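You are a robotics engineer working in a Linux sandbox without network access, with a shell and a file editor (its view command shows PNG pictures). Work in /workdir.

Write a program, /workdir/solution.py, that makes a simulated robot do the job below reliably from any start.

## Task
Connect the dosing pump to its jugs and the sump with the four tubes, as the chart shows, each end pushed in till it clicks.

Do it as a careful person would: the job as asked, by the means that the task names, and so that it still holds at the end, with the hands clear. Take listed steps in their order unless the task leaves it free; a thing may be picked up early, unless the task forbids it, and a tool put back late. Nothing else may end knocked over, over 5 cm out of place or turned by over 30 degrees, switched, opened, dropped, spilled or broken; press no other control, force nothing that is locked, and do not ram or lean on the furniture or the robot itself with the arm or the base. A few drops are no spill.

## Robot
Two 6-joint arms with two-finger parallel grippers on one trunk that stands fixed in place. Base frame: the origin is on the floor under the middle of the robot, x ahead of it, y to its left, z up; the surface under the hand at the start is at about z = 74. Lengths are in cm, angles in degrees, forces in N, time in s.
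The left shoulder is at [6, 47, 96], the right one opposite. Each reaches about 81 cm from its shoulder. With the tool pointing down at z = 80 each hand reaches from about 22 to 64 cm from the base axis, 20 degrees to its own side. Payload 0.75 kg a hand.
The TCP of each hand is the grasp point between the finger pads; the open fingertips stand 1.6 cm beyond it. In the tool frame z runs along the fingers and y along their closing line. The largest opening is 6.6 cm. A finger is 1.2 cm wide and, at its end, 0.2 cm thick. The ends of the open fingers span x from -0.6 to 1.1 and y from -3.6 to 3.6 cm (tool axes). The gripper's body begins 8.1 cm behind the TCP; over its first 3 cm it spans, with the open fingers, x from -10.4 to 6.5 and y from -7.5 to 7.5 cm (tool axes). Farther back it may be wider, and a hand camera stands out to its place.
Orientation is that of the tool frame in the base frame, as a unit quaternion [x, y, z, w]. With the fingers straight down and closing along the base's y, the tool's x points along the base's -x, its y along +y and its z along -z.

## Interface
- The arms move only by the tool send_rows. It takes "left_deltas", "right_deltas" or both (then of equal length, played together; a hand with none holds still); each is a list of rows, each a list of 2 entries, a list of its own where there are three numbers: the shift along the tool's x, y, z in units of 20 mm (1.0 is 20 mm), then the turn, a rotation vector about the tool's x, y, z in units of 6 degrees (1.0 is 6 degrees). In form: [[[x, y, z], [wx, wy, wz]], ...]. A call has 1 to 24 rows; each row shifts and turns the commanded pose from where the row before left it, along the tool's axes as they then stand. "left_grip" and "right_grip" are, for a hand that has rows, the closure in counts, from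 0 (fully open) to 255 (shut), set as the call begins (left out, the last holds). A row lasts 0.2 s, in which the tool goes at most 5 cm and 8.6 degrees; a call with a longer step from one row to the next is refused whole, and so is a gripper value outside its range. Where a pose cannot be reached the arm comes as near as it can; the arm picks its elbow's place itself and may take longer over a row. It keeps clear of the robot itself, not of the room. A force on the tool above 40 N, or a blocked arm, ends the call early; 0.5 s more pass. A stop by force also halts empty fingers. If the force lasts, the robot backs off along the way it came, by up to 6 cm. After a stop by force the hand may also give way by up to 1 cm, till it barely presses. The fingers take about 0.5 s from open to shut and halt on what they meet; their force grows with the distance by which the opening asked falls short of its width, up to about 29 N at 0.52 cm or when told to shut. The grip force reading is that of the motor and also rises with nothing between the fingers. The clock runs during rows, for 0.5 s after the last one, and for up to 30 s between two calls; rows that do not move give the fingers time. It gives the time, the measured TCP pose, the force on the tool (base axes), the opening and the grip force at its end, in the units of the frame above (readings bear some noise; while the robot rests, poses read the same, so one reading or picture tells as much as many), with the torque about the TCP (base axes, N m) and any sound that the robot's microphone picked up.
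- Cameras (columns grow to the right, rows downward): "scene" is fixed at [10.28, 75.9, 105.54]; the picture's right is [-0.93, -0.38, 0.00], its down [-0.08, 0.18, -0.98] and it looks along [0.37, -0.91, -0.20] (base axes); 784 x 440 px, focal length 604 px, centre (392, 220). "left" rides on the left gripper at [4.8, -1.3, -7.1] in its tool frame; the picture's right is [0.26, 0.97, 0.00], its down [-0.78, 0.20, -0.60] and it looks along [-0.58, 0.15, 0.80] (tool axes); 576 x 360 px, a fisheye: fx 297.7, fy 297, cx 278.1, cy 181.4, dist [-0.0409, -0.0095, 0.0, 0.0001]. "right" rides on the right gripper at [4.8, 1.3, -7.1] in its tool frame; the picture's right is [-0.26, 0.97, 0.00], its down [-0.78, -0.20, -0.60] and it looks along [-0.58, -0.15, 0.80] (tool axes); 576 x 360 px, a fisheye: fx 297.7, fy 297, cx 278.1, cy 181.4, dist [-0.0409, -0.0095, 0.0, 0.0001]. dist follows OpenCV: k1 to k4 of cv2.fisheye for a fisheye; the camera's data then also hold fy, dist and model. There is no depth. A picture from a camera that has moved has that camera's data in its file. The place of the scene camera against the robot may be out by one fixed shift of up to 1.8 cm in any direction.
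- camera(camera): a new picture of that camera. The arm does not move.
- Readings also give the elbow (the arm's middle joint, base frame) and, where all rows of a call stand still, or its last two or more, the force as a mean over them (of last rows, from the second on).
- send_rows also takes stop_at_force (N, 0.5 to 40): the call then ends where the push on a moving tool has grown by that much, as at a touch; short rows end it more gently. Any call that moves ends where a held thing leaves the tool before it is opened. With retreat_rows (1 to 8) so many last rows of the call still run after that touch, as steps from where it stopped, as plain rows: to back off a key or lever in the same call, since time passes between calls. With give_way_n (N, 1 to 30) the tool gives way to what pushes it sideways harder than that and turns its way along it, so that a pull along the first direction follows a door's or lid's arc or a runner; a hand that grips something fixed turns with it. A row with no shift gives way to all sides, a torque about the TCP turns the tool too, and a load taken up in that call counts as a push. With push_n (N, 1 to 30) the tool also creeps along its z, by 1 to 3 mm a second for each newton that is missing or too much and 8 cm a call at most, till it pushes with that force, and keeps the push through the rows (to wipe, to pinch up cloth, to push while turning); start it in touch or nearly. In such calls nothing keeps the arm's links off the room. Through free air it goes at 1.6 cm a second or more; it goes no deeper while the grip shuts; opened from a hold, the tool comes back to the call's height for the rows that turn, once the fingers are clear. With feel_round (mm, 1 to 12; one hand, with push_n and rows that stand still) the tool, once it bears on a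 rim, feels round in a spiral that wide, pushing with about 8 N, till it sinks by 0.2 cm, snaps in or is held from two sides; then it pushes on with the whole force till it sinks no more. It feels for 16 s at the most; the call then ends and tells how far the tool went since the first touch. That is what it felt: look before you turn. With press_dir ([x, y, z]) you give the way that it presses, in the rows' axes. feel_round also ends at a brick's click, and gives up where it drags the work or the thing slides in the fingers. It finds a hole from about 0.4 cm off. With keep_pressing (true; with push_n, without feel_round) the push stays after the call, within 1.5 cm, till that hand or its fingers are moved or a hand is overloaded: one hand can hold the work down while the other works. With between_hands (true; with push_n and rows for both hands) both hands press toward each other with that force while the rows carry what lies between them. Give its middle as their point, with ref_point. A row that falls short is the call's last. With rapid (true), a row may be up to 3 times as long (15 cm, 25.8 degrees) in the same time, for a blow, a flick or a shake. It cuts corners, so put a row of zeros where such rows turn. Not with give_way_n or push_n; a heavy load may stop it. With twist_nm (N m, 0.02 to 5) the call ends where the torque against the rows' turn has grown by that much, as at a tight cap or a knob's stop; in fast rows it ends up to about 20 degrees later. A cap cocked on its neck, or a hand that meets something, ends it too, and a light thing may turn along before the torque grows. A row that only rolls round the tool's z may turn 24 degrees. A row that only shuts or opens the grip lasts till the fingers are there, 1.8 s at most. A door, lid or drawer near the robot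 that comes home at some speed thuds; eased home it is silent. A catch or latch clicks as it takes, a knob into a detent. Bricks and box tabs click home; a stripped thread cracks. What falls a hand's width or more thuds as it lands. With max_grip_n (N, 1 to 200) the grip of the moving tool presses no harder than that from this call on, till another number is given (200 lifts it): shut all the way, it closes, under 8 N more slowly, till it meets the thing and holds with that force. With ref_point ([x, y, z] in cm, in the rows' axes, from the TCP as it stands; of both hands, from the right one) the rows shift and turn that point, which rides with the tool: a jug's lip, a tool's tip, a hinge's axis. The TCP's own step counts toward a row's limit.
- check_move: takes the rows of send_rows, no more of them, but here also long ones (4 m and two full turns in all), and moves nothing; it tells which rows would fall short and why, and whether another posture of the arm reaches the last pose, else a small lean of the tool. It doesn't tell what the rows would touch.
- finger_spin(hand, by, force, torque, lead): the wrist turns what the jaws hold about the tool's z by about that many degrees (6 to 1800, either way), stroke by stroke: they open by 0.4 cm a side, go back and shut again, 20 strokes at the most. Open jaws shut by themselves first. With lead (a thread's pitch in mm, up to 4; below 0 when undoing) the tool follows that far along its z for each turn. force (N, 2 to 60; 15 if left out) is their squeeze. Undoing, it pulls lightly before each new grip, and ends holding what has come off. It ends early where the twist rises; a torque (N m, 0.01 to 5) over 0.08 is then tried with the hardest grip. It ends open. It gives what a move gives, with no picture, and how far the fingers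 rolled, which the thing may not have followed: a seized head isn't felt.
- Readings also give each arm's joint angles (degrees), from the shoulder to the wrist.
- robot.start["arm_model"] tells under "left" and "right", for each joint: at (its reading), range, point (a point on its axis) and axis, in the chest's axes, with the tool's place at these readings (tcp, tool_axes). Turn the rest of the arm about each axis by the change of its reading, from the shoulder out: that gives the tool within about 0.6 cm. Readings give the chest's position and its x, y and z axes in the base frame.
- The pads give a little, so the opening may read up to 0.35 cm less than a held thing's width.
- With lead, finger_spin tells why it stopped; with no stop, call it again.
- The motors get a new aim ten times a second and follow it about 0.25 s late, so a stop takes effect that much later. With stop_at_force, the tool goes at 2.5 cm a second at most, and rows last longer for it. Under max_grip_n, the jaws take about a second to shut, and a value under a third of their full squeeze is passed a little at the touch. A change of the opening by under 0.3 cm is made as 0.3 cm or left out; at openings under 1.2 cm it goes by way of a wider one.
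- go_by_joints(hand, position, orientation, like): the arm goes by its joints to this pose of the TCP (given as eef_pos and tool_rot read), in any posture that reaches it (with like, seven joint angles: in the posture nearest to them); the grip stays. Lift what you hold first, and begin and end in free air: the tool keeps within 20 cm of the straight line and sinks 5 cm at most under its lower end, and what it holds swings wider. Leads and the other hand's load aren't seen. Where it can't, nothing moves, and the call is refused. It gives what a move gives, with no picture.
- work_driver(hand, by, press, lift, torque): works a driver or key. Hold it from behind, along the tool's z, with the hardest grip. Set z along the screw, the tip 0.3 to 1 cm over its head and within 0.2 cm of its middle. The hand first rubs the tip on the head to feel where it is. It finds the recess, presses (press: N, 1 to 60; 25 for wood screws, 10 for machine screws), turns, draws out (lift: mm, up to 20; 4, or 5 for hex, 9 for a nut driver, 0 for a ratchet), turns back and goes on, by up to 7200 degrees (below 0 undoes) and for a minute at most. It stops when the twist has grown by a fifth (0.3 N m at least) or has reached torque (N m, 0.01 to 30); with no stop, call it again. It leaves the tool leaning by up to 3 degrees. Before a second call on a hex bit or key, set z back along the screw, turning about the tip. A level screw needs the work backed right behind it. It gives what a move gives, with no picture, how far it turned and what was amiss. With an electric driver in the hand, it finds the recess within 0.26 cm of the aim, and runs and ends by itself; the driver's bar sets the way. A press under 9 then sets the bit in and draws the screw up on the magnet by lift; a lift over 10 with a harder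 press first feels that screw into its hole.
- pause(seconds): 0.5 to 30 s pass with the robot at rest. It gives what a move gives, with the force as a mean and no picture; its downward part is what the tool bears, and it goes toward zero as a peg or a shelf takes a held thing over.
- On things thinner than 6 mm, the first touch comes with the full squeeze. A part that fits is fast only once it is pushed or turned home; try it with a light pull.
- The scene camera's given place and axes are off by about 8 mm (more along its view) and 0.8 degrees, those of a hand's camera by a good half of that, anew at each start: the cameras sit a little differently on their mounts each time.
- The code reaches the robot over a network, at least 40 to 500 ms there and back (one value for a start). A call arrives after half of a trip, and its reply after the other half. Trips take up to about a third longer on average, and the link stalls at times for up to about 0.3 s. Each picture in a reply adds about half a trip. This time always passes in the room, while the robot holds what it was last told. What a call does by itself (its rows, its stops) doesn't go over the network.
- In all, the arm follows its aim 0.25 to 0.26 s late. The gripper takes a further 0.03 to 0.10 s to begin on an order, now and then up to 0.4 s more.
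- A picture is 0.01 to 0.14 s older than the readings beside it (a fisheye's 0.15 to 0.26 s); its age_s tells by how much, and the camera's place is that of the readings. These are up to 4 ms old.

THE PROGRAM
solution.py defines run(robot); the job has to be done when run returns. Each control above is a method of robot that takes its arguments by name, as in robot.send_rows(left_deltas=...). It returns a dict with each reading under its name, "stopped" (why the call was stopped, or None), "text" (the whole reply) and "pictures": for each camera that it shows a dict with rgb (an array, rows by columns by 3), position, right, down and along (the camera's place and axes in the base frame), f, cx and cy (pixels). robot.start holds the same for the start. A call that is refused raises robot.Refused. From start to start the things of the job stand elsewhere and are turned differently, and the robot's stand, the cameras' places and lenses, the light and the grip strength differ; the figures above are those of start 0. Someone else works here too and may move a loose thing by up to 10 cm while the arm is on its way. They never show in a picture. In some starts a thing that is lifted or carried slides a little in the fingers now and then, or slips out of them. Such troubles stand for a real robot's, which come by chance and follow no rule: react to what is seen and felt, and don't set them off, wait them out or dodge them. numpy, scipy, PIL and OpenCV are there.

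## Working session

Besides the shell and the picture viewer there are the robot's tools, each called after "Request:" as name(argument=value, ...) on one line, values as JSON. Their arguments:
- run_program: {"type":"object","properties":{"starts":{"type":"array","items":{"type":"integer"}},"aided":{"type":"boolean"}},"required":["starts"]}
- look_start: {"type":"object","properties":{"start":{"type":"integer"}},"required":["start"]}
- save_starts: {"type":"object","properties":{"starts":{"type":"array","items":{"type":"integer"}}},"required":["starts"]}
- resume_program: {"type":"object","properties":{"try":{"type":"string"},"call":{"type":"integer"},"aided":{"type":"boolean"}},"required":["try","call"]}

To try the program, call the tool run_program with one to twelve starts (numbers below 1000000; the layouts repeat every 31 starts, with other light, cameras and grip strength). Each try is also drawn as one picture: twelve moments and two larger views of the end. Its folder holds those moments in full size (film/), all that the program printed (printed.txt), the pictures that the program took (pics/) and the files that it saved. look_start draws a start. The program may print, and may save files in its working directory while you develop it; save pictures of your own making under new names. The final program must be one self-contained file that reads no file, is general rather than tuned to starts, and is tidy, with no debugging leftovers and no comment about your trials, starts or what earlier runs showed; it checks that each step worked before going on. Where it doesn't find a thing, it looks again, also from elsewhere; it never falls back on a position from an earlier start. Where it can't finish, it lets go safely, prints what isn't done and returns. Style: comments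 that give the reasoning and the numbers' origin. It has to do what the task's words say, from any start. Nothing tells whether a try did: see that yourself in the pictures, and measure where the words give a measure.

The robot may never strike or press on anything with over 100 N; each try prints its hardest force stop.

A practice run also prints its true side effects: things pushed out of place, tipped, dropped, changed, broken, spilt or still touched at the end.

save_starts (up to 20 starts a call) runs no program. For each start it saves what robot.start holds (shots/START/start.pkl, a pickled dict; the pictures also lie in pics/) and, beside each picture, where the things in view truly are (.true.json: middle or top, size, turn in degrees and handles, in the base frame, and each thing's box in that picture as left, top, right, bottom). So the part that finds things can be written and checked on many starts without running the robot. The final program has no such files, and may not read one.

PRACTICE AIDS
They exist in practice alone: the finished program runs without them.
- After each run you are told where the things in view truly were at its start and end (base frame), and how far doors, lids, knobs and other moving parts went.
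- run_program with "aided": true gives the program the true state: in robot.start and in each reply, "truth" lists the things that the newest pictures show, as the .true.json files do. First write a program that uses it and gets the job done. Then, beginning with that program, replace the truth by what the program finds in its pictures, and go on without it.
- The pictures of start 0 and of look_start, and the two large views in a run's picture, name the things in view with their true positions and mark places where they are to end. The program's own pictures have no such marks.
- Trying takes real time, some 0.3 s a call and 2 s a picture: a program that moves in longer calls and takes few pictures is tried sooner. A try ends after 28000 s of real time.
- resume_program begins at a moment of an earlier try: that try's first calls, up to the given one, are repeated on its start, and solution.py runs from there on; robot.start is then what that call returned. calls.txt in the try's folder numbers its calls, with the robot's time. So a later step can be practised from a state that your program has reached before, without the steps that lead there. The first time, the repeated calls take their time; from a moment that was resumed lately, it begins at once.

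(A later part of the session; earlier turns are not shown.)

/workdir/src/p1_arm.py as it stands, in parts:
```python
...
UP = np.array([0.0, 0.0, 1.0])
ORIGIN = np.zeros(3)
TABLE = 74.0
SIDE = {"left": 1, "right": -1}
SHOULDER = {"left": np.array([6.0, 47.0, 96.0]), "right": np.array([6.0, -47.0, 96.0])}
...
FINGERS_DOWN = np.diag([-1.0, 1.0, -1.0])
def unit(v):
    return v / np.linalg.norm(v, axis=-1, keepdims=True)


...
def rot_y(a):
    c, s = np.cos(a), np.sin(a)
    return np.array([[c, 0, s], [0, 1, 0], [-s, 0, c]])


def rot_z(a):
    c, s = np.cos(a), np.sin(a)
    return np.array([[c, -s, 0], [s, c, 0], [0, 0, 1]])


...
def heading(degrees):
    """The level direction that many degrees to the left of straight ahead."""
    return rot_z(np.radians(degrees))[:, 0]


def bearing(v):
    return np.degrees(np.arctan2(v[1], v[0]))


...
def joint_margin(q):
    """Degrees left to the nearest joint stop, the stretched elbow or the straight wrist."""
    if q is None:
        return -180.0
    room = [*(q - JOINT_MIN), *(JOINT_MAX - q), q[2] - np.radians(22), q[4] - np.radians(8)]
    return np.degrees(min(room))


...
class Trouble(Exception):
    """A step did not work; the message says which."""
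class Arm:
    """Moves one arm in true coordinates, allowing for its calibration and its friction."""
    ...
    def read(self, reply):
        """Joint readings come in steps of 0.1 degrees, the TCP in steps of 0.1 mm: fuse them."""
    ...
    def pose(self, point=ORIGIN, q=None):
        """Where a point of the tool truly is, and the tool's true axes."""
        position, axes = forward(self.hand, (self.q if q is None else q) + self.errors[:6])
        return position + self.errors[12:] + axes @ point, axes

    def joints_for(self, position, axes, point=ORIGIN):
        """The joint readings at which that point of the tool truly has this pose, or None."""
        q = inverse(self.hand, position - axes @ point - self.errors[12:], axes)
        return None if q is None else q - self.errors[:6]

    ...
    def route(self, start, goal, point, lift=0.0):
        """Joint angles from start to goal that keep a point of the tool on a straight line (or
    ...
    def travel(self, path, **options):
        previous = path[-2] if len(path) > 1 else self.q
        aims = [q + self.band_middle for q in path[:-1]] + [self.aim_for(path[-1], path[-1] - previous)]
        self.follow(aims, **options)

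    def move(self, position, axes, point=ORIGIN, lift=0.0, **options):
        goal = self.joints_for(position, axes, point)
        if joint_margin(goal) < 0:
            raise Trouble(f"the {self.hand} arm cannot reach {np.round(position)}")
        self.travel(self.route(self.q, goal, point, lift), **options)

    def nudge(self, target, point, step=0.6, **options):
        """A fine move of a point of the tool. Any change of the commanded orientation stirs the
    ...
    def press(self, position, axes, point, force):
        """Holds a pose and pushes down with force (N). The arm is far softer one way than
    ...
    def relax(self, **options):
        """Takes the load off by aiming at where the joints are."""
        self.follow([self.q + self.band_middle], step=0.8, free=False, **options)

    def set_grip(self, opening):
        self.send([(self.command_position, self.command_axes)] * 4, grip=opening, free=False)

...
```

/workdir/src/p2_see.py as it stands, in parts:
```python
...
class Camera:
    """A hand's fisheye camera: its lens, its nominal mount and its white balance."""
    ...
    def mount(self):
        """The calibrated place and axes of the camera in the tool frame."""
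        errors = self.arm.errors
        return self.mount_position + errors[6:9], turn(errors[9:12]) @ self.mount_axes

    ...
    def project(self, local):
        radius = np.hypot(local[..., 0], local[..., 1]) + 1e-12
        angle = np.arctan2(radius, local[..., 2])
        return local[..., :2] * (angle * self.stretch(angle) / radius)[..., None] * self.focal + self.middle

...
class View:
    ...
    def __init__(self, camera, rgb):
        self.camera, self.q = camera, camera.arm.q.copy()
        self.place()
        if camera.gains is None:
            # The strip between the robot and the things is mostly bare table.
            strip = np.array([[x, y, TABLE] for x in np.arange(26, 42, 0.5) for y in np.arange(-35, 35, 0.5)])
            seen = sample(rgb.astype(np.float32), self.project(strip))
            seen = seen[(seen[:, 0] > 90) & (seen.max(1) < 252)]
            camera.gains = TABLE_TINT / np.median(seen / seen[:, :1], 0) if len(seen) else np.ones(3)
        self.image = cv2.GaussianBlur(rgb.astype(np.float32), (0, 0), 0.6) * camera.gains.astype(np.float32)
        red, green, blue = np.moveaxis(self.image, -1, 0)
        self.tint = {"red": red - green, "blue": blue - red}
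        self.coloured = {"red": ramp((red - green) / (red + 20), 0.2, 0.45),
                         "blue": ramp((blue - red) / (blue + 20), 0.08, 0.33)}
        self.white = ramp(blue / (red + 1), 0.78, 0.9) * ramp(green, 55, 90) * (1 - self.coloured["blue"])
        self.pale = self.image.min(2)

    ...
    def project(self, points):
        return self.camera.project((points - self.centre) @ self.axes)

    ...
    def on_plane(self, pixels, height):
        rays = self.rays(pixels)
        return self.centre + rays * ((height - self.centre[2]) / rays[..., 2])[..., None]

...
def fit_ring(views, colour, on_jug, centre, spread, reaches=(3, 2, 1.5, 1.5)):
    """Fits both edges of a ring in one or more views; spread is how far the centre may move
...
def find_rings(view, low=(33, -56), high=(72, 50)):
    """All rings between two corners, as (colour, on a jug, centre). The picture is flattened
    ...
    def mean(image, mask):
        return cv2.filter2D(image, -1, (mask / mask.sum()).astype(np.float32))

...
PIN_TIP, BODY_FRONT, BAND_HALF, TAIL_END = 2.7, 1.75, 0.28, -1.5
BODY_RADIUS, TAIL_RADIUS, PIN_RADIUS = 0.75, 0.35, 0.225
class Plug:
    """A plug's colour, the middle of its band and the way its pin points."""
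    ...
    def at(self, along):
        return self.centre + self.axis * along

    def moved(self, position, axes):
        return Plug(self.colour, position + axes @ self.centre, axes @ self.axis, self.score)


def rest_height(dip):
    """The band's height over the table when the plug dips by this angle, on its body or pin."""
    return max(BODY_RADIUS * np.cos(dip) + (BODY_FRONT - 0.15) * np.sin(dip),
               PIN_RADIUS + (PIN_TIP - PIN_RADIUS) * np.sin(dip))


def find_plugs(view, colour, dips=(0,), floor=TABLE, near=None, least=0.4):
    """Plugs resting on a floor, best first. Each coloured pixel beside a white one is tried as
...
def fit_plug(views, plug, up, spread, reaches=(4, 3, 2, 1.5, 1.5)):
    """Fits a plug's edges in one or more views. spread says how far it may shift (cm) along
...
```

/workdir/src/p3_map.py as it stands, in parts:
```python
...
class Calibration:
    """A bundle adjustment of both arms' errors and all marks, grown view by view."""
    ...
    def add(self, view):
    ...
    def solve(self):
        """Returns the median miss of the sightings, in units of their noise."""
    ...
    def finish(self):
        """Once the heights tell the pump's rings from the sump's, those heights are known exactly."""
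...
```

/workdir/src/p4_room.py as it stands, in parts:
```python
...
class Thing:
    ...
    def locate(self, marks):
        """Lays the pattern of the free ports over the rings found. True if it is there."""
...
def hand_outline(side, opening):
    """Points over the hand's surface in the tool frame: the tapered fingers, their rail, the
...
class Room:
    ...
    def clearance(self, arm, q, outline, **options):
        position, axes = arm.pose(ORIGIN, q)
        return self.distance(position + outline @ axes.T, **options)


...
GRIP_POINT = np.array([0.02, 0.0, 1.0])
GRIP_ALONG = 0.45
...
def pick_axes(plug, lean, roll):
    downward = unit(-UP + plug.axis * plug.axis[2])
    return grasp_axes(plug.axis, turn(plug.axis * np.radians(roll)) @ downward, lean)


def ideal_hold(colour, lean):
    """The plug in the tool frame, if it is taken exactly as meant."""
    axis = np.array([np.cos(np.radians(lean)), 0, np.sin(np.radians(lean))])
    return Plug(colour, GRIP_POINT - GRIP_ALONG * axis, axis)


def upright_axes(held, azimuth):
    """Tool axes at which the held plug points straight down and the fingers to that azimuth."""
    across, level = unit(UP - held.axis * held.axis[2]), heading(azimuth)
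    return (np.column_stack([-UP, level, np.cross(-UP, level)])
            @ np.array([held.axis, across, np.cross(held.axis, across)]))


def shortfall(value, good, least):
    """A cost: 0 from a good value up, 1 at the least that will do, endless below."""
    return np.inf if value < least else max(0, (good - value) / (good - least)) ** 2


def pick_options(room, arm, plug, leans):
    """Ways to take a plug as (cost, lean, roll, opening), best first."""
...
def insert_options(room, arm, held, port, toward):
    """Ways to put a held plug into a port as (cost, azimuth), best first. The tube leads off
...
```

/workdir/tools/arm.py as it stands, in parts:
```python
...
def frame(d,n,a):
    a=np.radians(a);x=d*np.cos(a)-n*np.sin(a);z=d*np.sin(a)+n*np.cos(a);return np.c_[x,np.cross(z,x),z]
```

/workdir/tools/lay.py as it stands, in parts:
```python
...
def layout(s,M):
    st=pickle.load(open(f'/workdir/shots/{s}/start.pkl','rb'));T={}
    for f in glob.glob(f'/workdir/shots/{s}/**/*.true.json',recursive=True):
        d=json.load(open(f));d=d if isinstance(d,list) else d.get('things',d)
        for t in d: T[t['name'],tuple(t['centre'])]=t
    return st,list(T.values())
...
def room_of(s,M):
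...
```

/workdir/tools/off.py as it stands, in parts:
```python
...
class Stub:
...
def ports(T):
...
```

```bash
cd /workdir; cat > src/p5_job.py <<'E'
from p4_room import *  # PART
from dbg import note  # DEBUG

# ---------------------------------------------------------------------------------------
# The job
# ---------------------------------------------------------------------------------------

# Where the left hand looks first; the right hand does the mirror image. Each is a target, the
# distance from it, and the hand's azimuth, tilt and roll: varied, so that every joint's error shows.
SURVEY = [((36, 12, 74), 36, 0, 0, 0), ((35, -8, 74), 33, -90, 20, -90), ((50, 2, 82), 30, -50, 20, -50),
          ((51, 22, 84), 27, 0, 0, 0), ((47, 32, 84), 27, -30, 10, 60), ((51, 20, 84), 23, -100, 35, 180),
          ((50, -6, 82), 27, -90, 48, 180), ((36, -6, 74), 29, -100, 38, 180), ((31, 14, 74), 30, -110, 30, 180),
          ((46, 30, 84), 25, -90, 25, 0), ((50, -2, 82), 28, -40, 30, 0)]
OPEN, HOLDING = 6.6, 1.4
USUAL_LEAN = 40
# How the 39 cm tube hangs from an upright plug: its other plug is 9.5 cm ahead of the fingers,
# and later comes to lie some 20 cm from the port, propped on its pin.
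HANG_AHEAD, HANG_HEIGHT, REST_DISTANCE, REST_DIP = 9.5, 106.0, 20.5, np.radians(30)


class Job:
    def __init__(self, robot):
        self.robot, self.room = robot, Room()
        self.left, self.right = self.arms = [Arm(robot, hand) for hand in SIDE]
        self.cameras = {arm: Camera(arm) for arm in self.arms}
        self.parked = set()

    # ---- moving and looking ----

    def go(self, arm, goal, point=ORIGIN, **options):
        """A move through free air, on the lowest arch that keeps clear of everything."""
        outline = hand_outline(arm.side, max(arm.opening, options.get("grip", 0)))
        ends = min(2.5, *(self.room.clearance(arm, q, outline) for q in (arm.q, goal)))
        best = -np.inf, None
        for lift in (0, 4, 8, 13, 20):
            path = arm.route(arm.q, goal, point, lift)
            room_left = min(self.room.clearance(arm, q, outline) for q in path) - lift / 1000
            if room_left > best[0] and min(map(joint_margin, path[:-1]), default=0) > -8:
                best = room_left, path
            if best[0] > ends - 0.3:
                break
        if best[0] < min(ends - 0.3, 0.5):
            raise Trouble(f"no clear way for the {arm.hand} arm")
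        arm.travel(best[1], **options)

    def use(self, arm):
        """Only one arm is ever over the table; the other waits by its shoulder."""
        for other in self.arms:
            if other is not arm:
                self.park(other)
        self.parked.discard(arm)

    def park(self, arm):
        if arm not in self.parked:
            self.go(arm, arm.joints_for(np.array([22.0, 42 * arm.side, 106]), FINGERS_DOWN), grip=OPEN)
            self.parked.add(arm)

    def look(self, arm):
        return self.cameras[arm].look()

    def viewpoint(self, arm, target, distance, azimuth, tilt, roll):
        """Joint angles that put the target just beyond the fingertips in the picture."""
        axes = rot_z(np.radians(azimuth)) @ rot_y(-np.radians(tilt)) @ FINGERS_DOWN @ rot_z(np.radians(roll))
        sight = axes @ unit(np.array([-0.42, 0.11 * arm.side, 0.9]))
        return arm.joints_for(target - sight * distance, axes, self.cameras[arm].mount()[0]), sight

    def look_at(self, arm, target, distance, earlier=()):
        """A steep, unobstructed view of a target, from a direction unlike the earlier views'."""
        self.use(arm)
        outline, options = hand_outline(arm.side, OPEN), []
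        for azimuth in range(-150, 151, 30):
            for tilt in (0, 20, 40):
                for roll in (0, 90, 180, -90) if tilt else (0,):
                    q, sight = self.viewpoint(arm, target, distance, azimuth, tilt, roll)
                    if joint_margin(q) > 5 and sight[2] < -0.75:
                        apart = min((np.degrees(np.arccos(min(1, sight @ unit(target - view.centre))))
                                     for view in earlier), default=90)
                        options.append((0.3 * abs(q - arm.q).max() + 3 * (1 + sight[2]) + 3 * shortfall(apart, 35, 0),
                                        q, sight))
        for _, q, sight in sorted(options, key=lambda option: option[0]):
            line = target - sight * np.arange(7, distance, 1.0)[:, None]
            if self.room.clearance(arm, q, outline) > 4 and self.room.distance(line) > 1.5:
                self.go(arm, q, grip=OPEN)
                return self.look(arm)
        raise Trouble(f"the {arm.hand} hand has no view of {np.round(target)}")

    def nearer_arm(self, point):
        return self.left if point[1] > 0 else self.right

    # ---- finding things ----

    def survey(self):
        """Calibrates both arms and finds the jugs, the pump, the sump and the plugs."""
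        calibration = Calibration(self.arms)
        for arm in self.arms:
            self.use(arm)
            for target, distance, azimuth, tilt, roll in SURVEY:
                s = arm.side
                q, _ = self.viewpoint(arm, np.array(target) * [1, s, 1], distance, azimuth * s, tilt, roll * s)
                self.go(arm, q, grip=OPEN)
                calibration.add(self.look(arm))
        miss = calibration.finish()
        note("survey", miss, [(m.kind, len(m.sightings)) for m in calibration.marks])
        if miss > 1.5:
            raise Trouble("the pictures do not agree with each other")
        self.room.plugs = [Plug(m.colour, m.centre, m.axis) for m in calibration.marks
                           if m.kind == "plug" and len(m.sightings) > 1]
        missing = [thing for thing in self.room.things if not thing.locate(calibration.marks)]
        # The things stand in a row from left to right, which says where to look for one.
        for thing, y in zip(self.room.things, (26, 13, -5, -27)):
            if thing in missing:
                self.find_thing(thing, np.array([50.0, y, thing.top]))
        x, y, _ = self.room.pump.position
        self.room.walls.append((x + 13, x + 40, y - 25, y + 25, 101))

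    def find_thing(self, thing, around):
        """Looks for a thing from several sides, at a place first and then round about it."""
        calibration, views = Calibration(self.arms, freedom=0.02), []
        for shift in ((0, 0), (0, 0), (0, 9), (0, -9), (7, 0), (-7, 0), (0, 9), (0, -9)):
            target = around + [*shift, 0]
            try:
                views.append(self.look_at(self.nearer_arm(around), target, 28, views[-2:]))
            except Trouble:
                continue
            calibration.add(views[-1])
            calibration.finish()
            if thing.locate(calibration.marks):
                return
        raise Trouble(f"the {thing.name} is not to be found")

    def see_plugs(self, views, colour, around, radius):
        """Plugs in any attitude that the last view and an earlier one both show."""
        found = []
        for view in views:
            if colour not in view.plugs:
                view.plugs[colour] = find_plugs(view, colour, (0, 25, 50), near=(around, radius), least=0.3)[:6]
        for other in views[:-1]:
            for a in views[-1].plugs[colour]:
                for b in other.plugs[colour]:
                    rays = np.column_stack([unit(a.centre - views[-1].centre), -unit(b.centre - other.centre)])
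                    lengths = np.linalg.lstsq(rays, other.centre - views[-1].centre, rcond=None)[0]
                    ends = np.array([views[-1].centre, other.centre]) + (rays * lengths * [1, -1]).T
                    if np.linalg.norm(ends[0] - ends[1]) > 0.6 or not 0.2 < ends[0][2] - TABLE < 12:
                        continue
                    # The axis lies in one plane through each camera.
                    planes = unit(np.cross(rays.T, [a.axis, b.axis]))
                    axis = unit(np.linalg.solve(planes.T @ planes + 0.03 * np.eye(3), a.axis + b.axis))
                    plug = fit_plug([views[-1], other], Plug(colour, ends.mean(0), axis), UP, (0.5, 0.5, 0.5, 20, 20),
                                    (3, 2, 1.5, 1.5))
                    if plug.score > 0.55:
                        found.append(plug)
        plugs = []
        for plug in sorted(found, key=lambda p: -p.score):
            if all(np.linalg.norm(plug.centre - p.centre) > 1.2 for p in plugs):
                plugs.append(plug)
        return plugs

    def find_mate(self, arm, port, expected):
        """The free plug of the tube that leads from a port: one that was not lying there before."""
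        views = []
        for shift in ((0, 0), (0, 0), (0, 0), (0, 8), (0, -8), (7, 0), (-5, 0), (0, 14), (0, -14)):
            try:
                views.append(self.look_at(arm, expected + [*shift, 0], 27, views[-2:]))
            except Trouble:
                continue
            plugs = [p for p in self.see_plugs(views, port.colour, port.centre, 36)
                     if all(np.linalg.norm(p.centre - old.centre) > 1.2 or p.axis @ old.axis < 0.9
                            for old in self.room.plugs)]
            note("mate?", [(p.centre, p.axis, p.score) for p in plugs])
            if plugs:
                return min(plugs, key=lambda p: np.linalg.norm(p.centre - expected))
        raise Trouble(f"the free end of the tube from the {port.name} is not to be found")

    # ---- taking a plug ----

    def pick(self, arm, plug, lean, roll, opening):
        """Takes a plug and lifts it a little. Returns how it lies in the tool frame."""
        self.use(arm)
        axes, views = pick_axes(plug, lean, roll), []
        flat = abs(plug.axis[2]) < 0.15
        spread = (1, 1, 0.1, 15, 4) if flat else (1, 1, 0.5, 15, 15)
        known = plug
        for height in (11, 5):
            goal = arm.joints_for(plug.at(GRIP_ALONG) + UP * height, axes, GRIP_POINT)
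            if joint_margin(goal) < 0:
                continue
            self.go(arm, goal, GRIP_POINT, grip=OPEN if height > 6 else opening)
            views.append(self.look(arm))
            if len(views) == 1:
                dip = np.arcsin(-plug.axis[2])
                seen = find_plugs(views[0], plug.colour, [np.degrees(dip)], plug.centre[2] - rest_height(dip),
                                  (plug.centre, 2.5), 0.25)
                if not seen:
                    raise Trouble("the plug is no longer where it was")
                plug = min(seen, key=lambda p: np.linalg.norm(p.centre - known.centre))
            plug = fit_plug(views, plug, UP, spread)
            note("pick view", plug.centre - known.centre, plug.axis, plug.score, plug=plug)
            if plug.score < 0.45 or plug.axis @ known.axis < 0.9:
                raise Trouble("the plug does not look as it did")
            axes = pick_axes(plug, lean, roll)
        place = plug.at(GRIP_ALONG)
        lowest = (place + (hand_outline(arm.side, opening) - GRIP_POINT) @ axes.T)[:, 2].min()
        place = place + UP * max(0, TABLE + 0.12 - lowest)
        arm.move(place + UP * 2.5, axes, GRIP_POINT)
        for height in (1.3, 0.5, 0, 0):
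            arm.nudge(place + UP * height, GRIP_POINT, free=height > 0)
        position, axes = arm.pose()
        held = plug.moved(-axes.T @ position, axes.T)
        arm.set_grip(0)
        if known in self.room.plugs:
            self.room.plugs.remove(known)
        # The pads close on the plug's sides, which centres it and squares it between them.
        held = Plug(plug.colour, held.centre * [1, 0, 1], unit(held.axis * [1, 0, 1]))
        note("closed", arm.opening, held.centre, held.axis)
        arm.move(place + UP * 4, axes, GRIP_POINT)
        return self.see_held(arm, held, self.look(arm))

    def see_held(self, arm, held, view):
        """Checks that the plug is in the fingers, and follows it if it has slid there."""
        if abs(arm.opening - HOLDING) > 0.3:
            raise Trouble("the plug is not in the fingers")
        position, axes = arm.pose()
        # It may slide along the pads and swing between them, but hardly toward either.
        fits = [fit_plug([view], held.moved(position, axes), axes[:, 1], (0.4, 0.3, 0.05, 10, 1.5), reaches)
                for reaches in ((4, 3, 2, 2), (16, 12, 8, 5, 3, 2, 2))]
        best = fits[fits[1].score > fits[0].score + 0.05]
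        now = best.moved(-axes.T @ position, axes.T)
        note("held", now.centre, now.axis, [f.score for f in fits], plug=best)
        if best.score < 0.35:
            raise Trouble("the plug lies askew in the fingers")
        return now

    # ---- putting a plug into a port ----

    def rest_place(self, first, second):
        """Where a tube's free end should come to lie once the other is in the first port: in
        the open, where some arm can take it and bring it to the second port."""
        options = []
        for direction in map(heading, range(100, 261, 10)):
            centre = first.centre + direction * REST_DISTANCE
            centre[2] = TABLE + rest_height(REST_DIP)
            mate = Plug(first.colour, centre, direction * np.cos(REST_DIP) - UP * np.sin(REST_DIP))
            open_space = self.room.distance(centre[None] + UP, table=False)
            ways = self.ways_to_connect(mate, second, first.centre, (USUAL_LEAN,))
            options.append((min(ways[0][0] if ways else 9, 9) + 3 * shortfall(open_space, 8, -20) * 20
                            + 3 * shortfall(centre[0], 31, -20) * 50
                            + np.linalg.norm(centre - second.centre) / 30, tuple(centre)))
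        return np.array(min(options)[1])

    def ways_to_connect(self, plug, port, toward, leans):
        """Ways to take a plug to a port as (cost, arm, (lean, roll, opening)), best first."""
        ways = []
        for arm in self.arms:
            for lean in leans:
                picks = pick_options(self.room, arm, plug, [lean])
                puts = picks and insert_options(self.room, arm, ideal_hold(plug.colour, lean), port, toward)
                if puts:
                    ways.append((picks[0][0] + puts[0][0] + ((lean - USUAL_LEAN) / 12) ** 2, arm, picks[0][1:]))
        return sorted(ways, key=lambda way: way[0])

    def azimuth_for(self, arm, held, port, toward):
        options = insert_options(self.room, arm, held, port, toward)
        if not options:
            raise Trouble(f"the plug cannot be put into the {port.name} as it is held")
        return options[0][1]

    def lay_out_mate(self, arm, held, port, rest):
        """Lifts the whole tube, turns the held plug upright, and lowers the tube so that its
        free end is set down in the open, a little beyond its place of rest."""
        azimuth, tip = self.azimuth_for(arm, held, port, rest), held.at(PIN_TIP)
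        axes = upright_axes(held, azimuth)
        over = rest + unit((rest - port.centre) * [1, 1, 0]) * 2 - heading(azimuth) * HANG_AHEAD
        over[2] = HANG_HEIGHT
        while joint_margin(arm.joints_for(over, axes, tip)) < 3:
            over[:2] += unit(SHOULDER[arm.hand] - over)[:2]
        position, now = arm.pose(tip)
        for height in (10, 6):
            goal = arm.joints_for(position + UP * height, now, tip)
            if joint_margin(goal) > 0:
                self.go(arm, goal, tip)
                break
        self.go(arm, arm.joints_for(over, axes, tip), tip, step=2.5, rest=6)
        note("hanging", over, azimuth)
        over[2] = 94
        arm.move(over, axes, tip, step=1.5)

    def see_port(self, views, port, centre):
        """The port's ring in close views, which measure it from the same place as the pin."""
        if len(views) == 1:
            seen = [c for colour, on_jug, c in find_rings(views[0], centre[:2] - 4, centre[:2] + 4)
                    if (colour, on_jug) == (port.colour, port.thing.kind == "jug")]
            seen = [views[0].on_plane(views[0].project(c), port.thing.top) for c in seen]
            seen = [c for c in seen if np.linalg.norm(c - centre) < 1.5]
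            centre = seen[0] if seen else centre
        centre, share = fit_ring(views, port.colour, port.thing.kind == "jug", centre, (0.4, 0.4, 0.15), (6, 4, 2, 2))
        note("ring", centre - port.centre, share)
        if share < 0.35:
            raise Trouble(f"the {port.name} is not where it was")
        return centre

    def insert(self, arm, held, port, toward):
        """Brings the pin over the hole by sight and presses the plug home."""
        azimuth = self.azimuth_for(arm, held, port, toward)
        centre, views = port.centre, []
        note("insert", port.name, arm.hand, azimuth)
        # The camera sees the ring only from behind or from very near, just beyond the pin.
        axes, tip = upright_axes(held, azimuth), held.at(PIN_TIP)
        self.go(arm, arm.joints_for(centre + UP * 7 - heading(azimuth) * 3, axes, tip), tip, step=2.5)
        for back, height in ((3, 3.5), (0.5, 2.0)):
            arm.move(centre + UP * height - heading(azimuth) * back, upright_axes(held, azimuth), held.at(PIN_TIP), step=1.5)
            views.append(self.look(arm))
            held = self.see_held(arm, held, views[-1])
            centre = self.see_port(views, port, centre)
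        for attempt in range(4):
            for height in (1.2, 0.8, 0.6):
                arm.nudge(centre + UP * height, held.at(PIN_TIP))
            views.append(self.look(arm))
            held = self.see_held(arm, held, views[-1])
            centre = self.see_port(views[-2:], port, centre)
            tip = held.at(PIN_TIP)
            for height in (0.4, 0.2, 0):
                arm.nudge(centre + UP * height, tip, free=height > 0.1)
            note("at", arm.pose(tip)[0] - centre, arm.pose()[1] @ held.axis)
            if self.press_home(arm, held, port, centre):
                return
            arm.relax()
        raise Trouble(f"the plug does not go into the {port.name}")

    def press_home(self, arm, held, port, centre):
        """Presses ever harder till the click. False if the pin stands on the rim."""
        tip, axes = held.at(PIN_TIP), arm.pose()[1]
        for force in (4, 6, 8, 11, 14, 17, 20, 24, 28, 32):
            height = arm.pose(tip)[0][2]
            arm.press(np.r_[centre[:2], height - 0.15], axes, tip, force)
            depth = centre[2] - arm.pose(tip)[0][2]
            note("press", force, arm.pose(tip)[0] - centre, arm.heard, port=port)
            if "snap" in arm.heard:
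                return True
            if force == 8 and depth < 0.2:
                return False
        raise Trouble(f"the plug does not click in the {port.name}")

    def let_go(self, arm):
        """Opens just enough to clear the plug and draws the fingers back along their length."""
        arm.relax()
        arm.set_grip(2.6)
        position, axes = arm.pose()
        for way in (-axes[:, 2] * 3, -axes[:, 2] * 9):
            goal = arm.joints_for(position + way, axes)
            if joint_margin(goal) > 0:
                arm.travel(arm.route(arm.q, goal, ORIGIN), step=1.5)

    def bring_out(self, plugs, port, toward):
        """Takes a plug that lies too near something for the usual grasp with steeper fingers,
        and lays it down in the open."""
        picks = [(option[0], arm, plug, option[1:]) for plug in plugs for arm in self.arms
                 for option in pick_options(self.room, arm, plug, (30, 20, 10, 0, -10))[:1]]
        if not picks:
            raise Trouble(f"no {port.colour} plug can be taken")
        _, arm, plug, grasp = min(picks, key=lambda pick: pick[0])
        note("bring out", arm.hand, plug.centre, grasp)
        held = self.pick(arm, plug, *grasp)
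        options = []
        for shift in [np.array([x, y, 0.0]) for x in (-3, -6, -9, -12) for y in (-6, -3, 0, 3, 6)]:
            for swing in (-25, 0, 25):
                centre = np.r_[(plug.centre + shift)[:2], TABLE + BODY_RADIUS]
                laid = Plug(plug.colour, centre, heading(bearing(plug.axis) + swing))
                cost = (np.linalg.norm(shift) / 20 + abs(swing) / 100 + shortfall(centre[0], 29, 25)
                        + 2 * shortfall(self.room.distance(np.array([laid.at(-1), laid.at(2)]), table=False), 4, 1.5))
                options.append((cost, laid))
        best = np.inf, None
        for cost, laid in sorted(options, key=lambda option: option[0])[:25]:
            ways, puts = self.ways_to_connect(laid, port, toward, (USUAL_LEAN,)), pick_options(self.room, arm, laid, grasp[:1])
            if ways and puts and cost + ways[0][0] + puts[0][0] < best[0]:
                best = cost + ways[0][0] + puts[0][0], laid
        laid = best[1] or options[len(options) // 2][1]
        axes = pick_axes(laid, np.degrees(np.arcsin(held.axis[2])), 0)
        self.go(arm, arm.joints_for(laid.centre + UP * 3, axes, held.centre), held.centre, step=2)
        arm.move(laid.centre + UP * 0.4, axes, held.centre, step=1)
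        self.let_go(arm)
        views = [self.look(arm)]
        self.room.plugs.append(laid)
        return laid

    def connect(self, first, second):
        side = SIDE["left"] if first.thing.kind == "jug" else SIDE["right"]
        plugs = sorted((p for p in self.room.plugs if p.colour == first.colour), key=lambda p: p.axis[1] * side)[:2]
        rest = self.rest_place(first, second)
        note("connect", first.name, rest)
        ways = [(*way, plug) for plug in plugs for way in self.ways_to_connect(plug, first, rest, (40, 33))]
        if not ways or min(way[0] for way in ways) > 3:
            plug = self.bring_out(plugs, first, rest)
            plugs.append(plug)
            ways = [(*way, plug) for way in self.ways_to_connect(plug, first, rest, (40, 33))]
        cost, arm, grasp, plug = min(ways, key=lambda way: way[0])
        note("first", cost, arm.hand, grasp, plug.centre)
        held = self.pick(arm, plug, *grasp)
        self.room.plugs = [p for p in self.room.plugs if p not in plugs]
        self.lay_out_mate(arm, held, first, rest)
        self.insert(arm, held, first, rest)
        first.taken = True
        self.let_go(arm)
        plug = self.find_mate(arm, first, rest)
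        ways = self.ways_to_connect(plug, second, first.centre, (40, 33, 47))
        if not ways:
            raise Trouble("no way for the mate")
        cost, arm, grasp = ways[0]
        note("second", cost, arm.hand, grasp, plug.centre - rest, plug.axis)
        held = self.pick(arm, plug, *grasp)
        self.insert(arm, held, second, first.centre)
        second.taken = True
        self.let_go(arm)


def run(robot):
    job = Job(robot)
    job.survey()
    room = job.room
    a_in, a_out, b_in, b_out = room.pump.ports
    for first, second in ((room.buffer.ports[0], b_in), (room.calcium.ports[0], a_in),
                          (room.sump.ports[0], a_out), (room.sump.ports[1], b_out)):
        job.connect(first, second)
    for arm in job.arms:
        job.park(arm)
E
python3 - <<'E'
s=open('/workdir/src/p2_see.py').read()
s=s.replace("        self.camera, self.q = camera, camera.arm.q.copy()\n","        self.camera, self.q, self.plugs = camera, camera.arm.q.copy(), {}\n")
open('/workdir/src/p2_see.py','w').write(s)
E
cat > tools/dbg.py <<'E'
import numpy as np,pickle,traceback,time,cv2
np.set_printoptions(precision=2,suppress=True,linewidth=220)
REC=None;F=None;NOTES=[]
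def fmt(x):
    if isinstance(x,(float,np.floating)): return '%.2f'%x
    if isinstance(x,(list,tuple)): return '('+' '.join(map(fmt,x))+')'
    if isinstance(x,np.ndarray): return '['+' '.join('%.2f'%v for v in x.ravel())+']'
    return str(x)
def truth():
    for n,k,r in REC.log[::-1]:
        if r.get('truth'): return r['truth']
    return []
def note(*a,plug=None,port=None):
    if REC is None: return
    s='%d %s'%(len(REC.log)-1,' '.join(map(fmt,a)))
    if plug is not None:
        P=[np.array(t['centre']) for t in truth() if 'plug' in t['name']]
        if P: c=plug.at(.6);s+=' err'+fmt(c-min(P,key=lambda p:np.linalg.norm(p-c)))
    NOTES.append((len(REC.log)-1,a,None if plug is None else (plug.colour,plug.centre,plug.axis)))
    F.write(s+'\n');F.flush()
class Rec:
    def __init__(s,robot):
        s.robot=robot;s.start=robot.start;s.Refused=robot.Refused;s.log=[('start',{},dict(robot.start))]
    def __getattr__(s,name):
        def f(**k):
            r=getattr(s.robot,name)(**k);s.log.append((name,k,dict(r)));return r
        return f
def harness(M,robot):
    global REC,F
    REC=Rec(robot);F=open('notes.txt','w');jobs=[];init=M.Job.__init__
    def new(self,r): jobs.append(self);init(self,r)
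    M.Job.__init__=new
    t=time.time()
    try: M.run(REC)
    except Exception as e:
        note('EXC',traceback.format_exc());print('EXC',len(REC.log),repr(e)[:200])
    finally:
        j=jobs[0]
        pickle.dump(REC.log,open('log.pkl','wb'))
        pickle.dump(dict(errors={a.hand:a.errors for a in j.arms},notes=NOTES,things=[(t.position,t.yaw) for t in j.room.things]),open('state.pkl','wb'))
        print('calls',len(REC.log),'taken',sum(p.taken for t in j.room.things for p in t.ports),'t %.0f cpu %.0f'%(time.time()-t,time.process_time()))
E
cat > solution.py <<'E'
import sys;sys.path.insert(0,'/workdir/tools');sys.path.insert(0,'/workdir/src')
import dbg,p5_job
def run(robot): dbg.harness(p5_job,robot)
E
cd tools; cat > t9.py <<'E'
from lay import *
import p5_job as M,time
st,T=layout(0,M);j=M.Job(Stub(st));j.room,_=room_of(0,M)
for arm in j.arms:
  s=arm.side
  for target,distance,azimuth,tilt,roll in M.SURVEY:
    q,_=j.viewpoint(arm,np.array(target)*[1,s,1],distance,azimuth*s,tilt,roll*s)
    print('%.0f'%M.joint_margin(q),arm.pose(M.ORIGIN,q)[0],'%.1f'%j.room.clearance(arm,q,M.hand_outline(s,6.6)),end='; ')
  print()
for s in (0,1,2,5,6):
  j.room,_=room_of(s,M);r=j.room;P=r.pump.ports;t=time.time()
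  print([(f.centre[:2],j.rest_place(f,g)[:2]) for f,g in ((r.buffer.ports[0],P[2]),(r.calcium.ports[0],P[0]),(r.sump.ports[0],P[1]),(r.sump.ports[1],P[3]))].__repr__().replace('array',''),time.time()-t)
E
python3 t9.py
```

```text
45 [25.57  9.27 99.31] 7.1; 46 [25.83 -2.52 96.06] 7.3; 49 [37.85  4.99 99.5 ] 13.9; 37 [ 44.36  20.26 101.2 ] 15.1; 58 [ 42.74  40.1  100.1 ] 18.3; 39 [52.92 23.45 97.98] 10.8; 27 [51.74  2.34 98.45] 11.3; 37 [38.93 -0.63 93.58] 10.0; 54 [34.   16.21 95.19] 12.2; 54 [44.48 41.77 95.5 ] 15.6; 30 [37.19  6.34 94.14] 9.1; 
45 [25.67 -9.17 99.27] 7.2; 46 [25.93  2.63 96.06] 7.4; 49 [37.96 -4.88 99.52] 16.8; 37 [ 44.45 -20.16 101.16] 14.9; 58 [ 42.64 -40.   100.05] 14.3; 38 [ 53.04 -23.49  97.9 ] 11.9; 27 [51.84 -2.37 98.35] 12.5; 37 [39.04  0.59 93.49] 10.8; 54 [ 34.12 -16.24  95.1 ] 12.4; 54 [ 44.38 -41.66  95.51] 9.5; 31 [37.21 -6.19 94.16] 12.3; 
[(([47.73, 13.18]), ([40.72, -6.09])), (([47.6 , 24.35]), ([31.9 , 37.53])), (([ 46.22, -23.96]), ([39.21, -4.7 ])), (([ 46.44, -30.36]), ([ 33.27, -14.65]))] 2.576427459716797
[(([55.1, 17.9]), ([35.84, 10.89])), (([55.  , 28.25]), ([41.82, 12.55])), (([ 52.95, -17.43]), ([ 35.19, -27.68])), (([ 53.39, -23.81]), ([ 33.21, -27.37]))] 2.128206253051758
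[(([48.1 , 12.56]), ([32.4 , -0.62])), (([50. , 23.7]), ([29.81, 20.14])), (([ 51.08, -21.55]), ([ 33.33, -11.3 ])), (([ 50.86, -27.94]), ([ 40.61, -10.19]))] 2.148885726928711
[(([39.2 ,  1.65]), ([ 32.19, -17.62])), (([42.91, 13.36]), ([32.66, 31.11])), (([ 42.6, -33.1]), ([ 32.35, -50.85])), (([ 42.6, -39.5]), ([ 32.35, -57.25]))] 2.665771245956421
[(([56.18,  1.33]), ([35.99,  4.88])), (([51.61, 14.96]), ([33.86,  4.71])), (([ 51.99, -34.25]), ([ 32.73, -41.27])), (([ 53.21, -40.54]), ([ 40.03, -24.83]))] 2.1274592876434326
```

```bash
cd /workdir; python3 - <<'E'
s=open('src/p5_job.py').read()
s=s.replace('''+ 3 * shortfall(centre[0], 31, -20) * 50
                            + np.linalg.norm(centre - second.centre) / 30, tuple(centre)))''','''+ 3 * shortfall(centre[0], 31, -20) * 50
                            + (np.linalg.norm(centre - second.centre) / 22) ** 4, tuple(centre)))''')
s=s.replace('''        rest = self.rest_place(first, second)
''','''        others = self.room.plugs
        self.room.plugs = [p for p in others if p not in plugs]
        rest = self.rest_place(first, second)
        self.room.plugs = others
''')
open('src/p5_job.py','w').write(s)
E
```

```text
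(no output)
```

Request:
run_program(starts=[19,4], aided=true)

```text
start 19: the program ran to its end; ended at 135 s after 63 calls; force stops 0; side effects: dose b jug plug is still touched; picture: runs/019_start19/film.png
truly, at the start (base frame, cm): red dosing tube middle [36.5, 18.1, 74.7]; red tube plug middle [37.6, 6.7, 74.8], turned -72.0 degrees; red tube plug middle [41.8, 7.7, 74.8], turned -163.0 degrees; blue dosing tube middle [34.1, 15.0, 74.4]; blue tube plug middle [28.3, 5.2, 74.8], turned 164.0 degrees; blue tube plug middle [33.4, 2.8, 74.8], turned 7.0 degrees; red dosing tube middle [30.7, -23.4, 74.4]; red tube plug middle [31.2, -11.7, 74.8], turned -12.0 degrees; red tube plug middle [35.7, -12.8, 74.8], turned 155.0 degrees; blue dosing tube middle [39.3, -11.7, 74.3]; blue tube plug middle [39.5, 0.2, 74.8], turned 162.0 degrees; blue tube plug middle [43.9, -1.1, 74.8], turned -16.0 degrees; buffer jug middle [52.9, 22.2, 79.9], turned -88.0 degrees; calcium jug middle [50.9, 33.1, 79.9], turned -86.0 degrees; nano sump middle [56.7, -18.5, 79.3], turned -93.0 degrees; twin dosing pump middle [53.8, 4.5, 78.0], turned -89.0 degrees
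truly, at the end (base frame, cm): red dosing tube middle [36.6, 18.2, 74.9]; red tube plug middle [37.7, 6.7, 74.8], turned 8.0 degrees; red tube plug middle [42.0, 7.7, 74.8], turned 15.0 degrees; blue dosing tube middle [34.2, 14.8, 75.4]; blue tube plug middle [28.3, 5.2, 78.9], turned -73.0 degrees; blue tube plug middle [33.5, 2.8, 74.8], turned -15.0 degrees; red dosing tube middle [30.7, -23.4, 74.4]; red tube plug middle [31.2, -11.7, 74.8], turned -12.0 degrees; red tube plug middle [35.7, -12.8, 74.8], turned 155.0 degrees; blue dosing tube middle [39.3, -11.7, 74.3]; blue tube plug middle [39.5, 0.2, 74.8], turned 162.0 degrees; blue tube plug middle [43.9, -1.1, 74.8], turned -16.0 degrees; twin dosing pump middle [53.8, 4.5, 78.0], turned -89.0 degrees; buffer jug middle [52.9, 22.2, 79.9], turned -88.0 degrees; calcium jug middle [50.9, 33.1, 79.9], turned -86.0 degrees; nano sump middle [56.7, -18.5, 79.3], turned -93.0 degrees
EXC 64 TypeError('list indices must be integers or slices, not numpy.bool')
calls 64 taken 0 t 110 cpu 11

start 4: the program ran to its end; ended at 115 s after 63 calls; force stops 0; side effects: dose b in plug is still touched; picture: runs/019_start4/film.png
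truly, at the start (base frame, cm): red dosing tube middle [35.8, 27.4, 74.4]; red tube plug middle [36.5, 15.8, 74.8], turned 17.0 degrees; red tube plug middle [41.0, 16.9, 74.8], turned -168.0 degrees; blue dosing tube middle [28.0, 33.3, 74.4]; blue tube plug middle [28.1, 21.6, 74.8], turned -170.0 degrees; blue tube plug middle [32.6, 22.5, 74.8], turned 14.0 degrees; red dosing tube middle [29.2, -3.6, 74.4]; red tube plug middle [24.0, 6.9, 74.8], turned 17.0 degrees; red tube plug middle [28.5, 8.1, 74.8], turned -167.0 degrees; blue dosing tube middle [31.5, -15.7, 74.5]; blue tube plug middle [33.6, -4.1, 74.8], turned -109.0 degrees; blue tube plug middle [38.1, -6.1, 74.8], turned 155.0 degrees; calcium jug middle [50.5, 34.1, 79.9], turned -93.0 degrees; buffer jug middle [51.7, 22.4, 79.9], turned -93.0 degrees; nano sump middle [51.3, -19.3, 79.3], turned -97.0 degrees; twin dosing pump middle [50.2, 6.2, 78.0], turned -93.0 degrees
truly, at the end (base frame, cm): red dosing tube middle [35.9, 27.4, 74.4]; red tube plug middle [36.5, 15.8, 74.8], turned 13.0 degrees; red tube plug middle [41.0, 16.9, 74.8], turned -168.0 degrees; blue dosing tube middle [28.1, 33.1, 75.5]; blue tube plug middle [27.9, 21.6, 74.8], turned -167.0 degrees; blue tube plug middle [32.8, 22.4, 78.9], turned 169.0 degrees; red dosing tube middle [29.2, -3.6, 74.4]; red tube plug middle [24.0, 6.9, 74.8], turned 17.0 degrees; red tube plug middle [28.5, 8.1, 74.8], turned -167.0 degrees; blue dosing tube middle [31.5, -15.7, 74.5]; blue tube plug middle [33.6, -4.1, 74.8], turned -109.0 degrees; blue tube plug middle [38.1, -6.1, 74.8], turned 155.0 degrees; buffer jug middle [51.7, 22.4, 79.9], turned -93.0 degrees; calcium jug middle [50.5, 34.1, 79.9], turned -93.0 degrees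; twin dosing pump middle [50.2, 6.2, 78.0], turned -93.0 degrees; tubing chart middle [71.1, 4.1, 87.3], turned -94.0 degrees
EXC 64 TypeError('list indices must be integers or slices, not numpy.bool')
calls 64 taken 0 t 100 cpu 10
```

```bash
cd /workdir; sed -i 's/best = fits\[fits\[1\].score > fits\[0\].score + 0.05\]/best = fits[1] if fits[1].score > fits[0].score + 0.05 else fits[0]/' src/p5_job.py; cut -c1-200 runs/019_start19/notes.txt | head -8;  cut -c1-200 runs/019_start4/notes.txt | head -8
```

```text
50 survey 0.47 ((pump 17) (pump 14) (pump 13) (pump 13) (plug 8) (plug 10) (plug 11) (plug 10) (plug 8) (plug 8) (sump 13) (sump 8) (plug 8) (plug 13) (jug 4) (jug 3) (port 1))
50 connect buffer jug [31.80 11.81 75.46]
50 first 0.18 left (40 0 3.20) [28.20 5.71 74.68]
53 pick view [0.02 0.02 0.01] [-0.26 -0.96 -0.05] 0.85 err[-0.24 -0.05 -0.13]
55 pick view [0.02 0.02 0.02] [-0.26 -0.96 -0.06] 0.85 err[-0.23 -0.05 -0.13]
61 closed 1.36 [-0.28 -0.00 0.74] [0.77 -0.00 0.64]
63 EXC Traceback (most recent call last):
  File "/workdir/tools/dbg.py", line 34, in harness
50 survey 0.60 ((pump 15) (pump 12) (pump 13) (pump 14) (plug 9) (plug 8) (plug 8) (plug 7) (plug 7) (plug 7) (plug 11) (sump 11) (plug 7) (sump 8) (jug 3) (jug 5))
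50 connect buffer jug [39.08 5.14 75.46]
50 first 0.00 left (40 0 3.20) [33.04 23.40 74.75]
53 pick view [0.12 -0.14 0.01] [0.19 -0.98 -0.03] 0.90 err[0.68 0.17 -0.06]
55 pick view [0.12 -0.10 0.05] [0.18 -0.98 -0.04] 0.86 err[0.67 0.21 -0.02]
61 closed 1.39 [-0.30 0.00 0.74] [0.76 -0.00 0.65]
63 EXC Traceback (most recent call last):
  File "/workdir/tools/dbg.py", line 34, in harness
```

Request:
run_program(starts=[19,4], aided=true)

```text
start 19: the program ran to its end; ended at 258 s after 128 calls; force stops 1, the hardest at 42 N; side effects: dose pump is still touched; dose b in plug is still touched; picture: runs/020_start19/film.png
truly, at the start (base frame, cm): red dosing tube middle [36.5, 18.1, 74.7]; red tube plug middle [37.6, 6.7, 74.8], turned -72.0 degrees; red tube plug middle [41.8, 7.7, 74.8], turned -163.0 degrees; blue dosing tube middle [34.1, 15.0, 74.4]; blue tube plug middle [28.3, 5.2, 74.8], turned 164.0 degrees; blue tube plug middle [33.4, 2.8, 74.8], turned 7.0 degrees; red dosing tube middle [30.7, -23.4, 74.4]; red tube plug middle [31.2, -11.7, 74.8], turned -12.0 degrees; red tube plug middle [35.7, -12.8, 74.8], turned 155.0 degrees; blue dosing tube middle [39.3, -11.7, 74.3]; blue tube plug middle [39.5, 0.2, 74.8], turned 162.0 degrees; blue tube plug middle [43.9, -1.1, 74.8], turned -16.0 degrees; buffer jug middle [52.9, 22.2, 79.9], turned -88.0 degrees; calcium jug middle [50.9, 33.1, 79.9], turned -86.0 degrees; nano sump middle [56.7, -18.5, 79.3], turned -93.0 degrees; twin dosing pump middle [53.8, 4.5, 78.0], turned -89.0 degrees
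truly, at the end (base frame, cm): red dosing tube middle [36.5, 18.2, 74.4]; red tube plug middle [37.6, 6.7, 74.8], turned -164.0 degrees; red tube plug middle [41.9, 7.7, 74.8], turned -164.0 degrees; blue dosing tube middle [55.8, 12.0, 90.7]; blue tube plug middle [49.9, 22.0, 85.8], turned 129.0 degrees; blue tube plug middle [50.1, 1.8, 83.6], turned -98.0 degrees; red dosing tube middle [30.7, -23.4, 74.4]; red tube plug middle [31.2, -11.7, 74.8], turned -12.0 degrees; red tube plug middle [35.7, -12.8, 74.8], turned 155.0 degrees; blue dosing tube middle [39.3, -11.7, 74.3]; blue tube plug middle [39.5, 0.2, 74.8], turned 162.0 degrees; blue tube plug middle [43.9, -1.1, 74.8], turned -16.0 degrees; twin dosing pump middle [53.7, 4.5, 78.1], turned -89.0 degrees; buffer jug middle [52.9, 22.1, 79.9], turned -88.0 degrees; nano sump middle [56.7, -18.5, 79.3], turned -93.0 degrees; tubing chart middle [78.3, 14.5, 87.3], turned -83.0 degrees
EXC 129 Trouble('the left arm stopped: stopped in row 3 (left hand): the force on the tool passed its limit at 42 N (the readings are from after the stop); the commanded pose is now the measured one')
calls 129 taken 1 t 291 cpu 13

start 4: the program ran to its end; ended at 178 s after 98 calls; force stops 0; side effects: none; picture: runs/020_start4/film.png
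truly, at the start (base frame, cm): red dosing tube middle [35.8, 27.4, 74.4]; red tube plug middle [36.5, 15.8, 74.8], turned 17.0 degrees; red tube plug middle [41.0, 16.9, 74.8], turned -168.0 degrees; blue dosing tube middle [28.0, 33.3, 74.4]; blue tube plug middle [28.1, 21.6, 74.8], turned -170.0 degrees; blue tube plug middle [32.6, 22.5, 74.8], turned 14.0 degrees; red dosing tube middle [29.2, -3.6, 74.4]; red tube plug middle [24.0, 6.9, 74.8], turned 17.0 degrees; red tube plug middle [28.5, 8.1, 74.8], turned -167.0 degrees; blue dosing tube middle [31.5, -15.7, 74.5]; blue tube plug middle [33.6, -4.1, 74.8], turned -109.0 degrees; blue tube plug middle [38.1, -6.1, 74.8], turned 155.0 degrees; calcium jug middle [50.5, 34.1, 79.9], turned -93.0 degrees; buffer jug middle [51.7, 22.4, 79.9], turned -93.0 degrees; nano sump middle [51.3, -19.3, 79.3], turned -97.0 degrees; twin dosing pump middle [50.2, 6.2, 78.0], turned -93.0 degrees
truly, at the end (base frame, cm): red dosing tube middle [35.9, 27.4, 74.4]; red tube plug middle [36.6, 15.7, 74.8], turned -166.0 degrees; red tube plug middle [41.1, 17.0, 74.8], turned 15.0 degrees; blue dosing tube middle [53.9, 18.8, 83.0]; blue tube plug middle [41.5, 15.0, 75.7], turned 105.0 degrees; blue tube plug middle [48.7, 22.5, 85.7], turned 125.0 degrees; red dosing tube middle [29.2, -3.6, 74.4]; red tube plug middle [24.0, 6.9, 74.8], turned 17.0 degrees; red tube plug middle [28.5, 8.1, 74.8], turned -167.0 degrees; blue dosing tube middle [31.5, -15.7, 74.5]; blue tube plug middle [33.6, -4.1, 74.8], turned -109.0 degrees; blue tube plug middle [38.1, -6.1, 74.8], turned 155.0 degrees; twin dosing pump middle [50.2, 6.2, 78.0], turned -93.0 degrees; buffer jug middle [51.7, 22.4, 79.9], turned -93.0 degrees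; nano sump middle [51.3, -19.3, 79.3], turned -97.0 degrees; calcium jug middle [50.5, 34.1, 79.9], turned -93.0 degrees
EXC 99 Trouble('no way for the mate')
calls 99 taken 1 t 201 cpu 12
```

```bash
cd /workdir; cut -c1-170 runs/020_start19/notes.txt | sed -n '7,75p' | grep -v '^  '; echo;  cut -c1-170 runs/020_start4/notes.txt | sed -n '7,45p' | grep -v '^  '
```

```text
63 held [-0.38 -0.00 0.85] [0.82 -0.03 0.57] (0.76 0.72) err[-0.21 -0.00 -0.19]
66 hanging [23.98 18.11 106.00] -50
67 insert buffer jug left -50
71 held [-0.38 0.01 0.87] [0.83 -0.02 0.56] (0.62 0.59) err[-0.30 0.13 0.00]
71 ring [-0.05 0.14 0.18] 0.91
73 held [-0.39 -0.03 0.87] [0.82 0.00 0.57] (0.61 0.65) err[-0.37 0.09 0.01]
73 ring [-0.01 0.10 0.14] 0.82
77 held [-0.37 -0.05 0.85] [0.83 0.02 0.56] (0.63 0.62) err[-0.42 0.12 -0.02]
77 ring [-0.02 0.09 0.12] 0.89
80 at [-0.03 0.10 -0.05] [0.03 0.03 -1.00]
81 press 4 [-0.01 0.07 -0.31] 
82 press 6 [0.04 0.07 -0.45] 
83 press 8 [0.01 0.06 -0.57] 
84 press 11 [0.01 0.05 -0.66] 
85 press 14 [0.03 0.04 -0.89] 
86 press 17 [0.03 0.06 -1.04] heard: snap
92 mate? ()
94 mate? (([35.97 12.15 75.57] [-0.76 -0.20 -0.62] 0.77))
94 second 0.17 left (40 0 3.20) [4.15 0.32 0.11] [-0.76 -0.20 -0.62]
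96 pick view [-0.07 -0.15 0.55] [-0.76 -0.17 -0.62] 0.90 err[-0.36 -0.01 0.35]
98 pick view [-0.03 -0.15 0.37] [-0.77 -0.16 -0.62] 0.89 err[-0.32 0.01 0.17]
104 closed 1.40 [-0.37 -0.00 0.63] [0.76 -0.00 0.65]
106 held [-0.49 -0.04 0.74] [0.75 0.01 0.67] (0.56 0.58) err[-0.33 0.03 -0.13]
106 insert pump B in left 10
109 held [-0.48 -0.06 0.75] [0.76 0.01 0.65] (0.59 0.58) err[-0.30 0.01 -0.05]
109 ring [-0.01 0.01 0.05] 0.98
111 held [-0.48 -0.05 0.75] [0.76 0.01 0.65] (0.56 0.52) err[-0.35 0.06 -0.10]
111 ring [-0.10 0.01 0.11] 0.90
115 held [-0.37 -0.08 0.68] [0.81 0.01 0.58] (0.58 0.66) err[-0.51 -0.02 -0.11]
115 ring [-0.06 0.05 0.08] 0.97
118 at [-0.07 -0.08 -0.08] [-0.08 -0.02 -1.00]
119 press 4 [-0.04 -0.06 -0.31] 
120 press 6 [-0.06 -0.08 -0.42] 
121 press 8 [-0.06 -0.07 -0.44] 
122 press 11 [-0.03 -0.05 -0.51] 
123 press 14 [-0.04 -0.05 -0.56] 
124 press 17 [-0.03 -0.06 -0.55] 
125 press 20 [-0.16 -0.09 -0.79] 
126 press 24 [-0.50 -0.09 -1.33] 
127 press 28 [-0.53 -0.10 -1.37] 
128 EXC Traceback (most recent call last):
p1_arm.Trouble: the left arm stopped: stopped in row 3 (left hand): the force on the tool passed its limit at 42 N (the readings are from after the stop); the commanded p


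63 held [-0.32 -0.01 0.66] [0.77 -0.00 0.64] (0.65 0.65) err[0.68 0.32 -0.04]
66 hanging [33.31 11.62 106.00] -60
67 insert buffer jug left -60
70 held [-0.30 -0.04 0.62] [0.77 0.00 0.64] (0.59 0.61) err[0.65 0.31 -0.18]
70 ring [-0.10 0.11 0.09] 0.96
72 held [-0.29 -0.04 0.62] [0.77 0.01 0.64] (0.58 0.58) err[0.57 0.33 -0.10]
72 ring [-0.06 0.05 0.06] 0.97
76 held [-0.22 -0.08 0.54] [0.80 -0.00 0.61] (0.56 0.58) err[0.46 0.44 -0.20]
76 ring [-0.03 -0.00 0.02] 0.98
79 at [-0.01 0.00 -0.00] [-0.04 0.04 -1.00]
80 press 4 [0.10 -0.00 -0.11] 
81 press 6 [-0.04 0.03 -0.36] 
82 press 8 [-0.02 0.04 -0.43] 
83 press 11 [-0.04 0.04 -0.48] 
84 press 14 [-0.06 0.05 -0.52] 
85 press 17 [-0.07 0.05 -0.55] 
86 press 20 [-0.05 0.05 -0.61] 
87 press 24 [-0.15 0.19 -1.13] heard: snap
94 mate? ()
96 mate? ()
98 mate? (([42.57 15.46 75.75] [-0.92 -0.31 -0.26] 0.91))
98 EXC Traceback (most recent call last):
p1_arm.Trouble: no way for the mate
```

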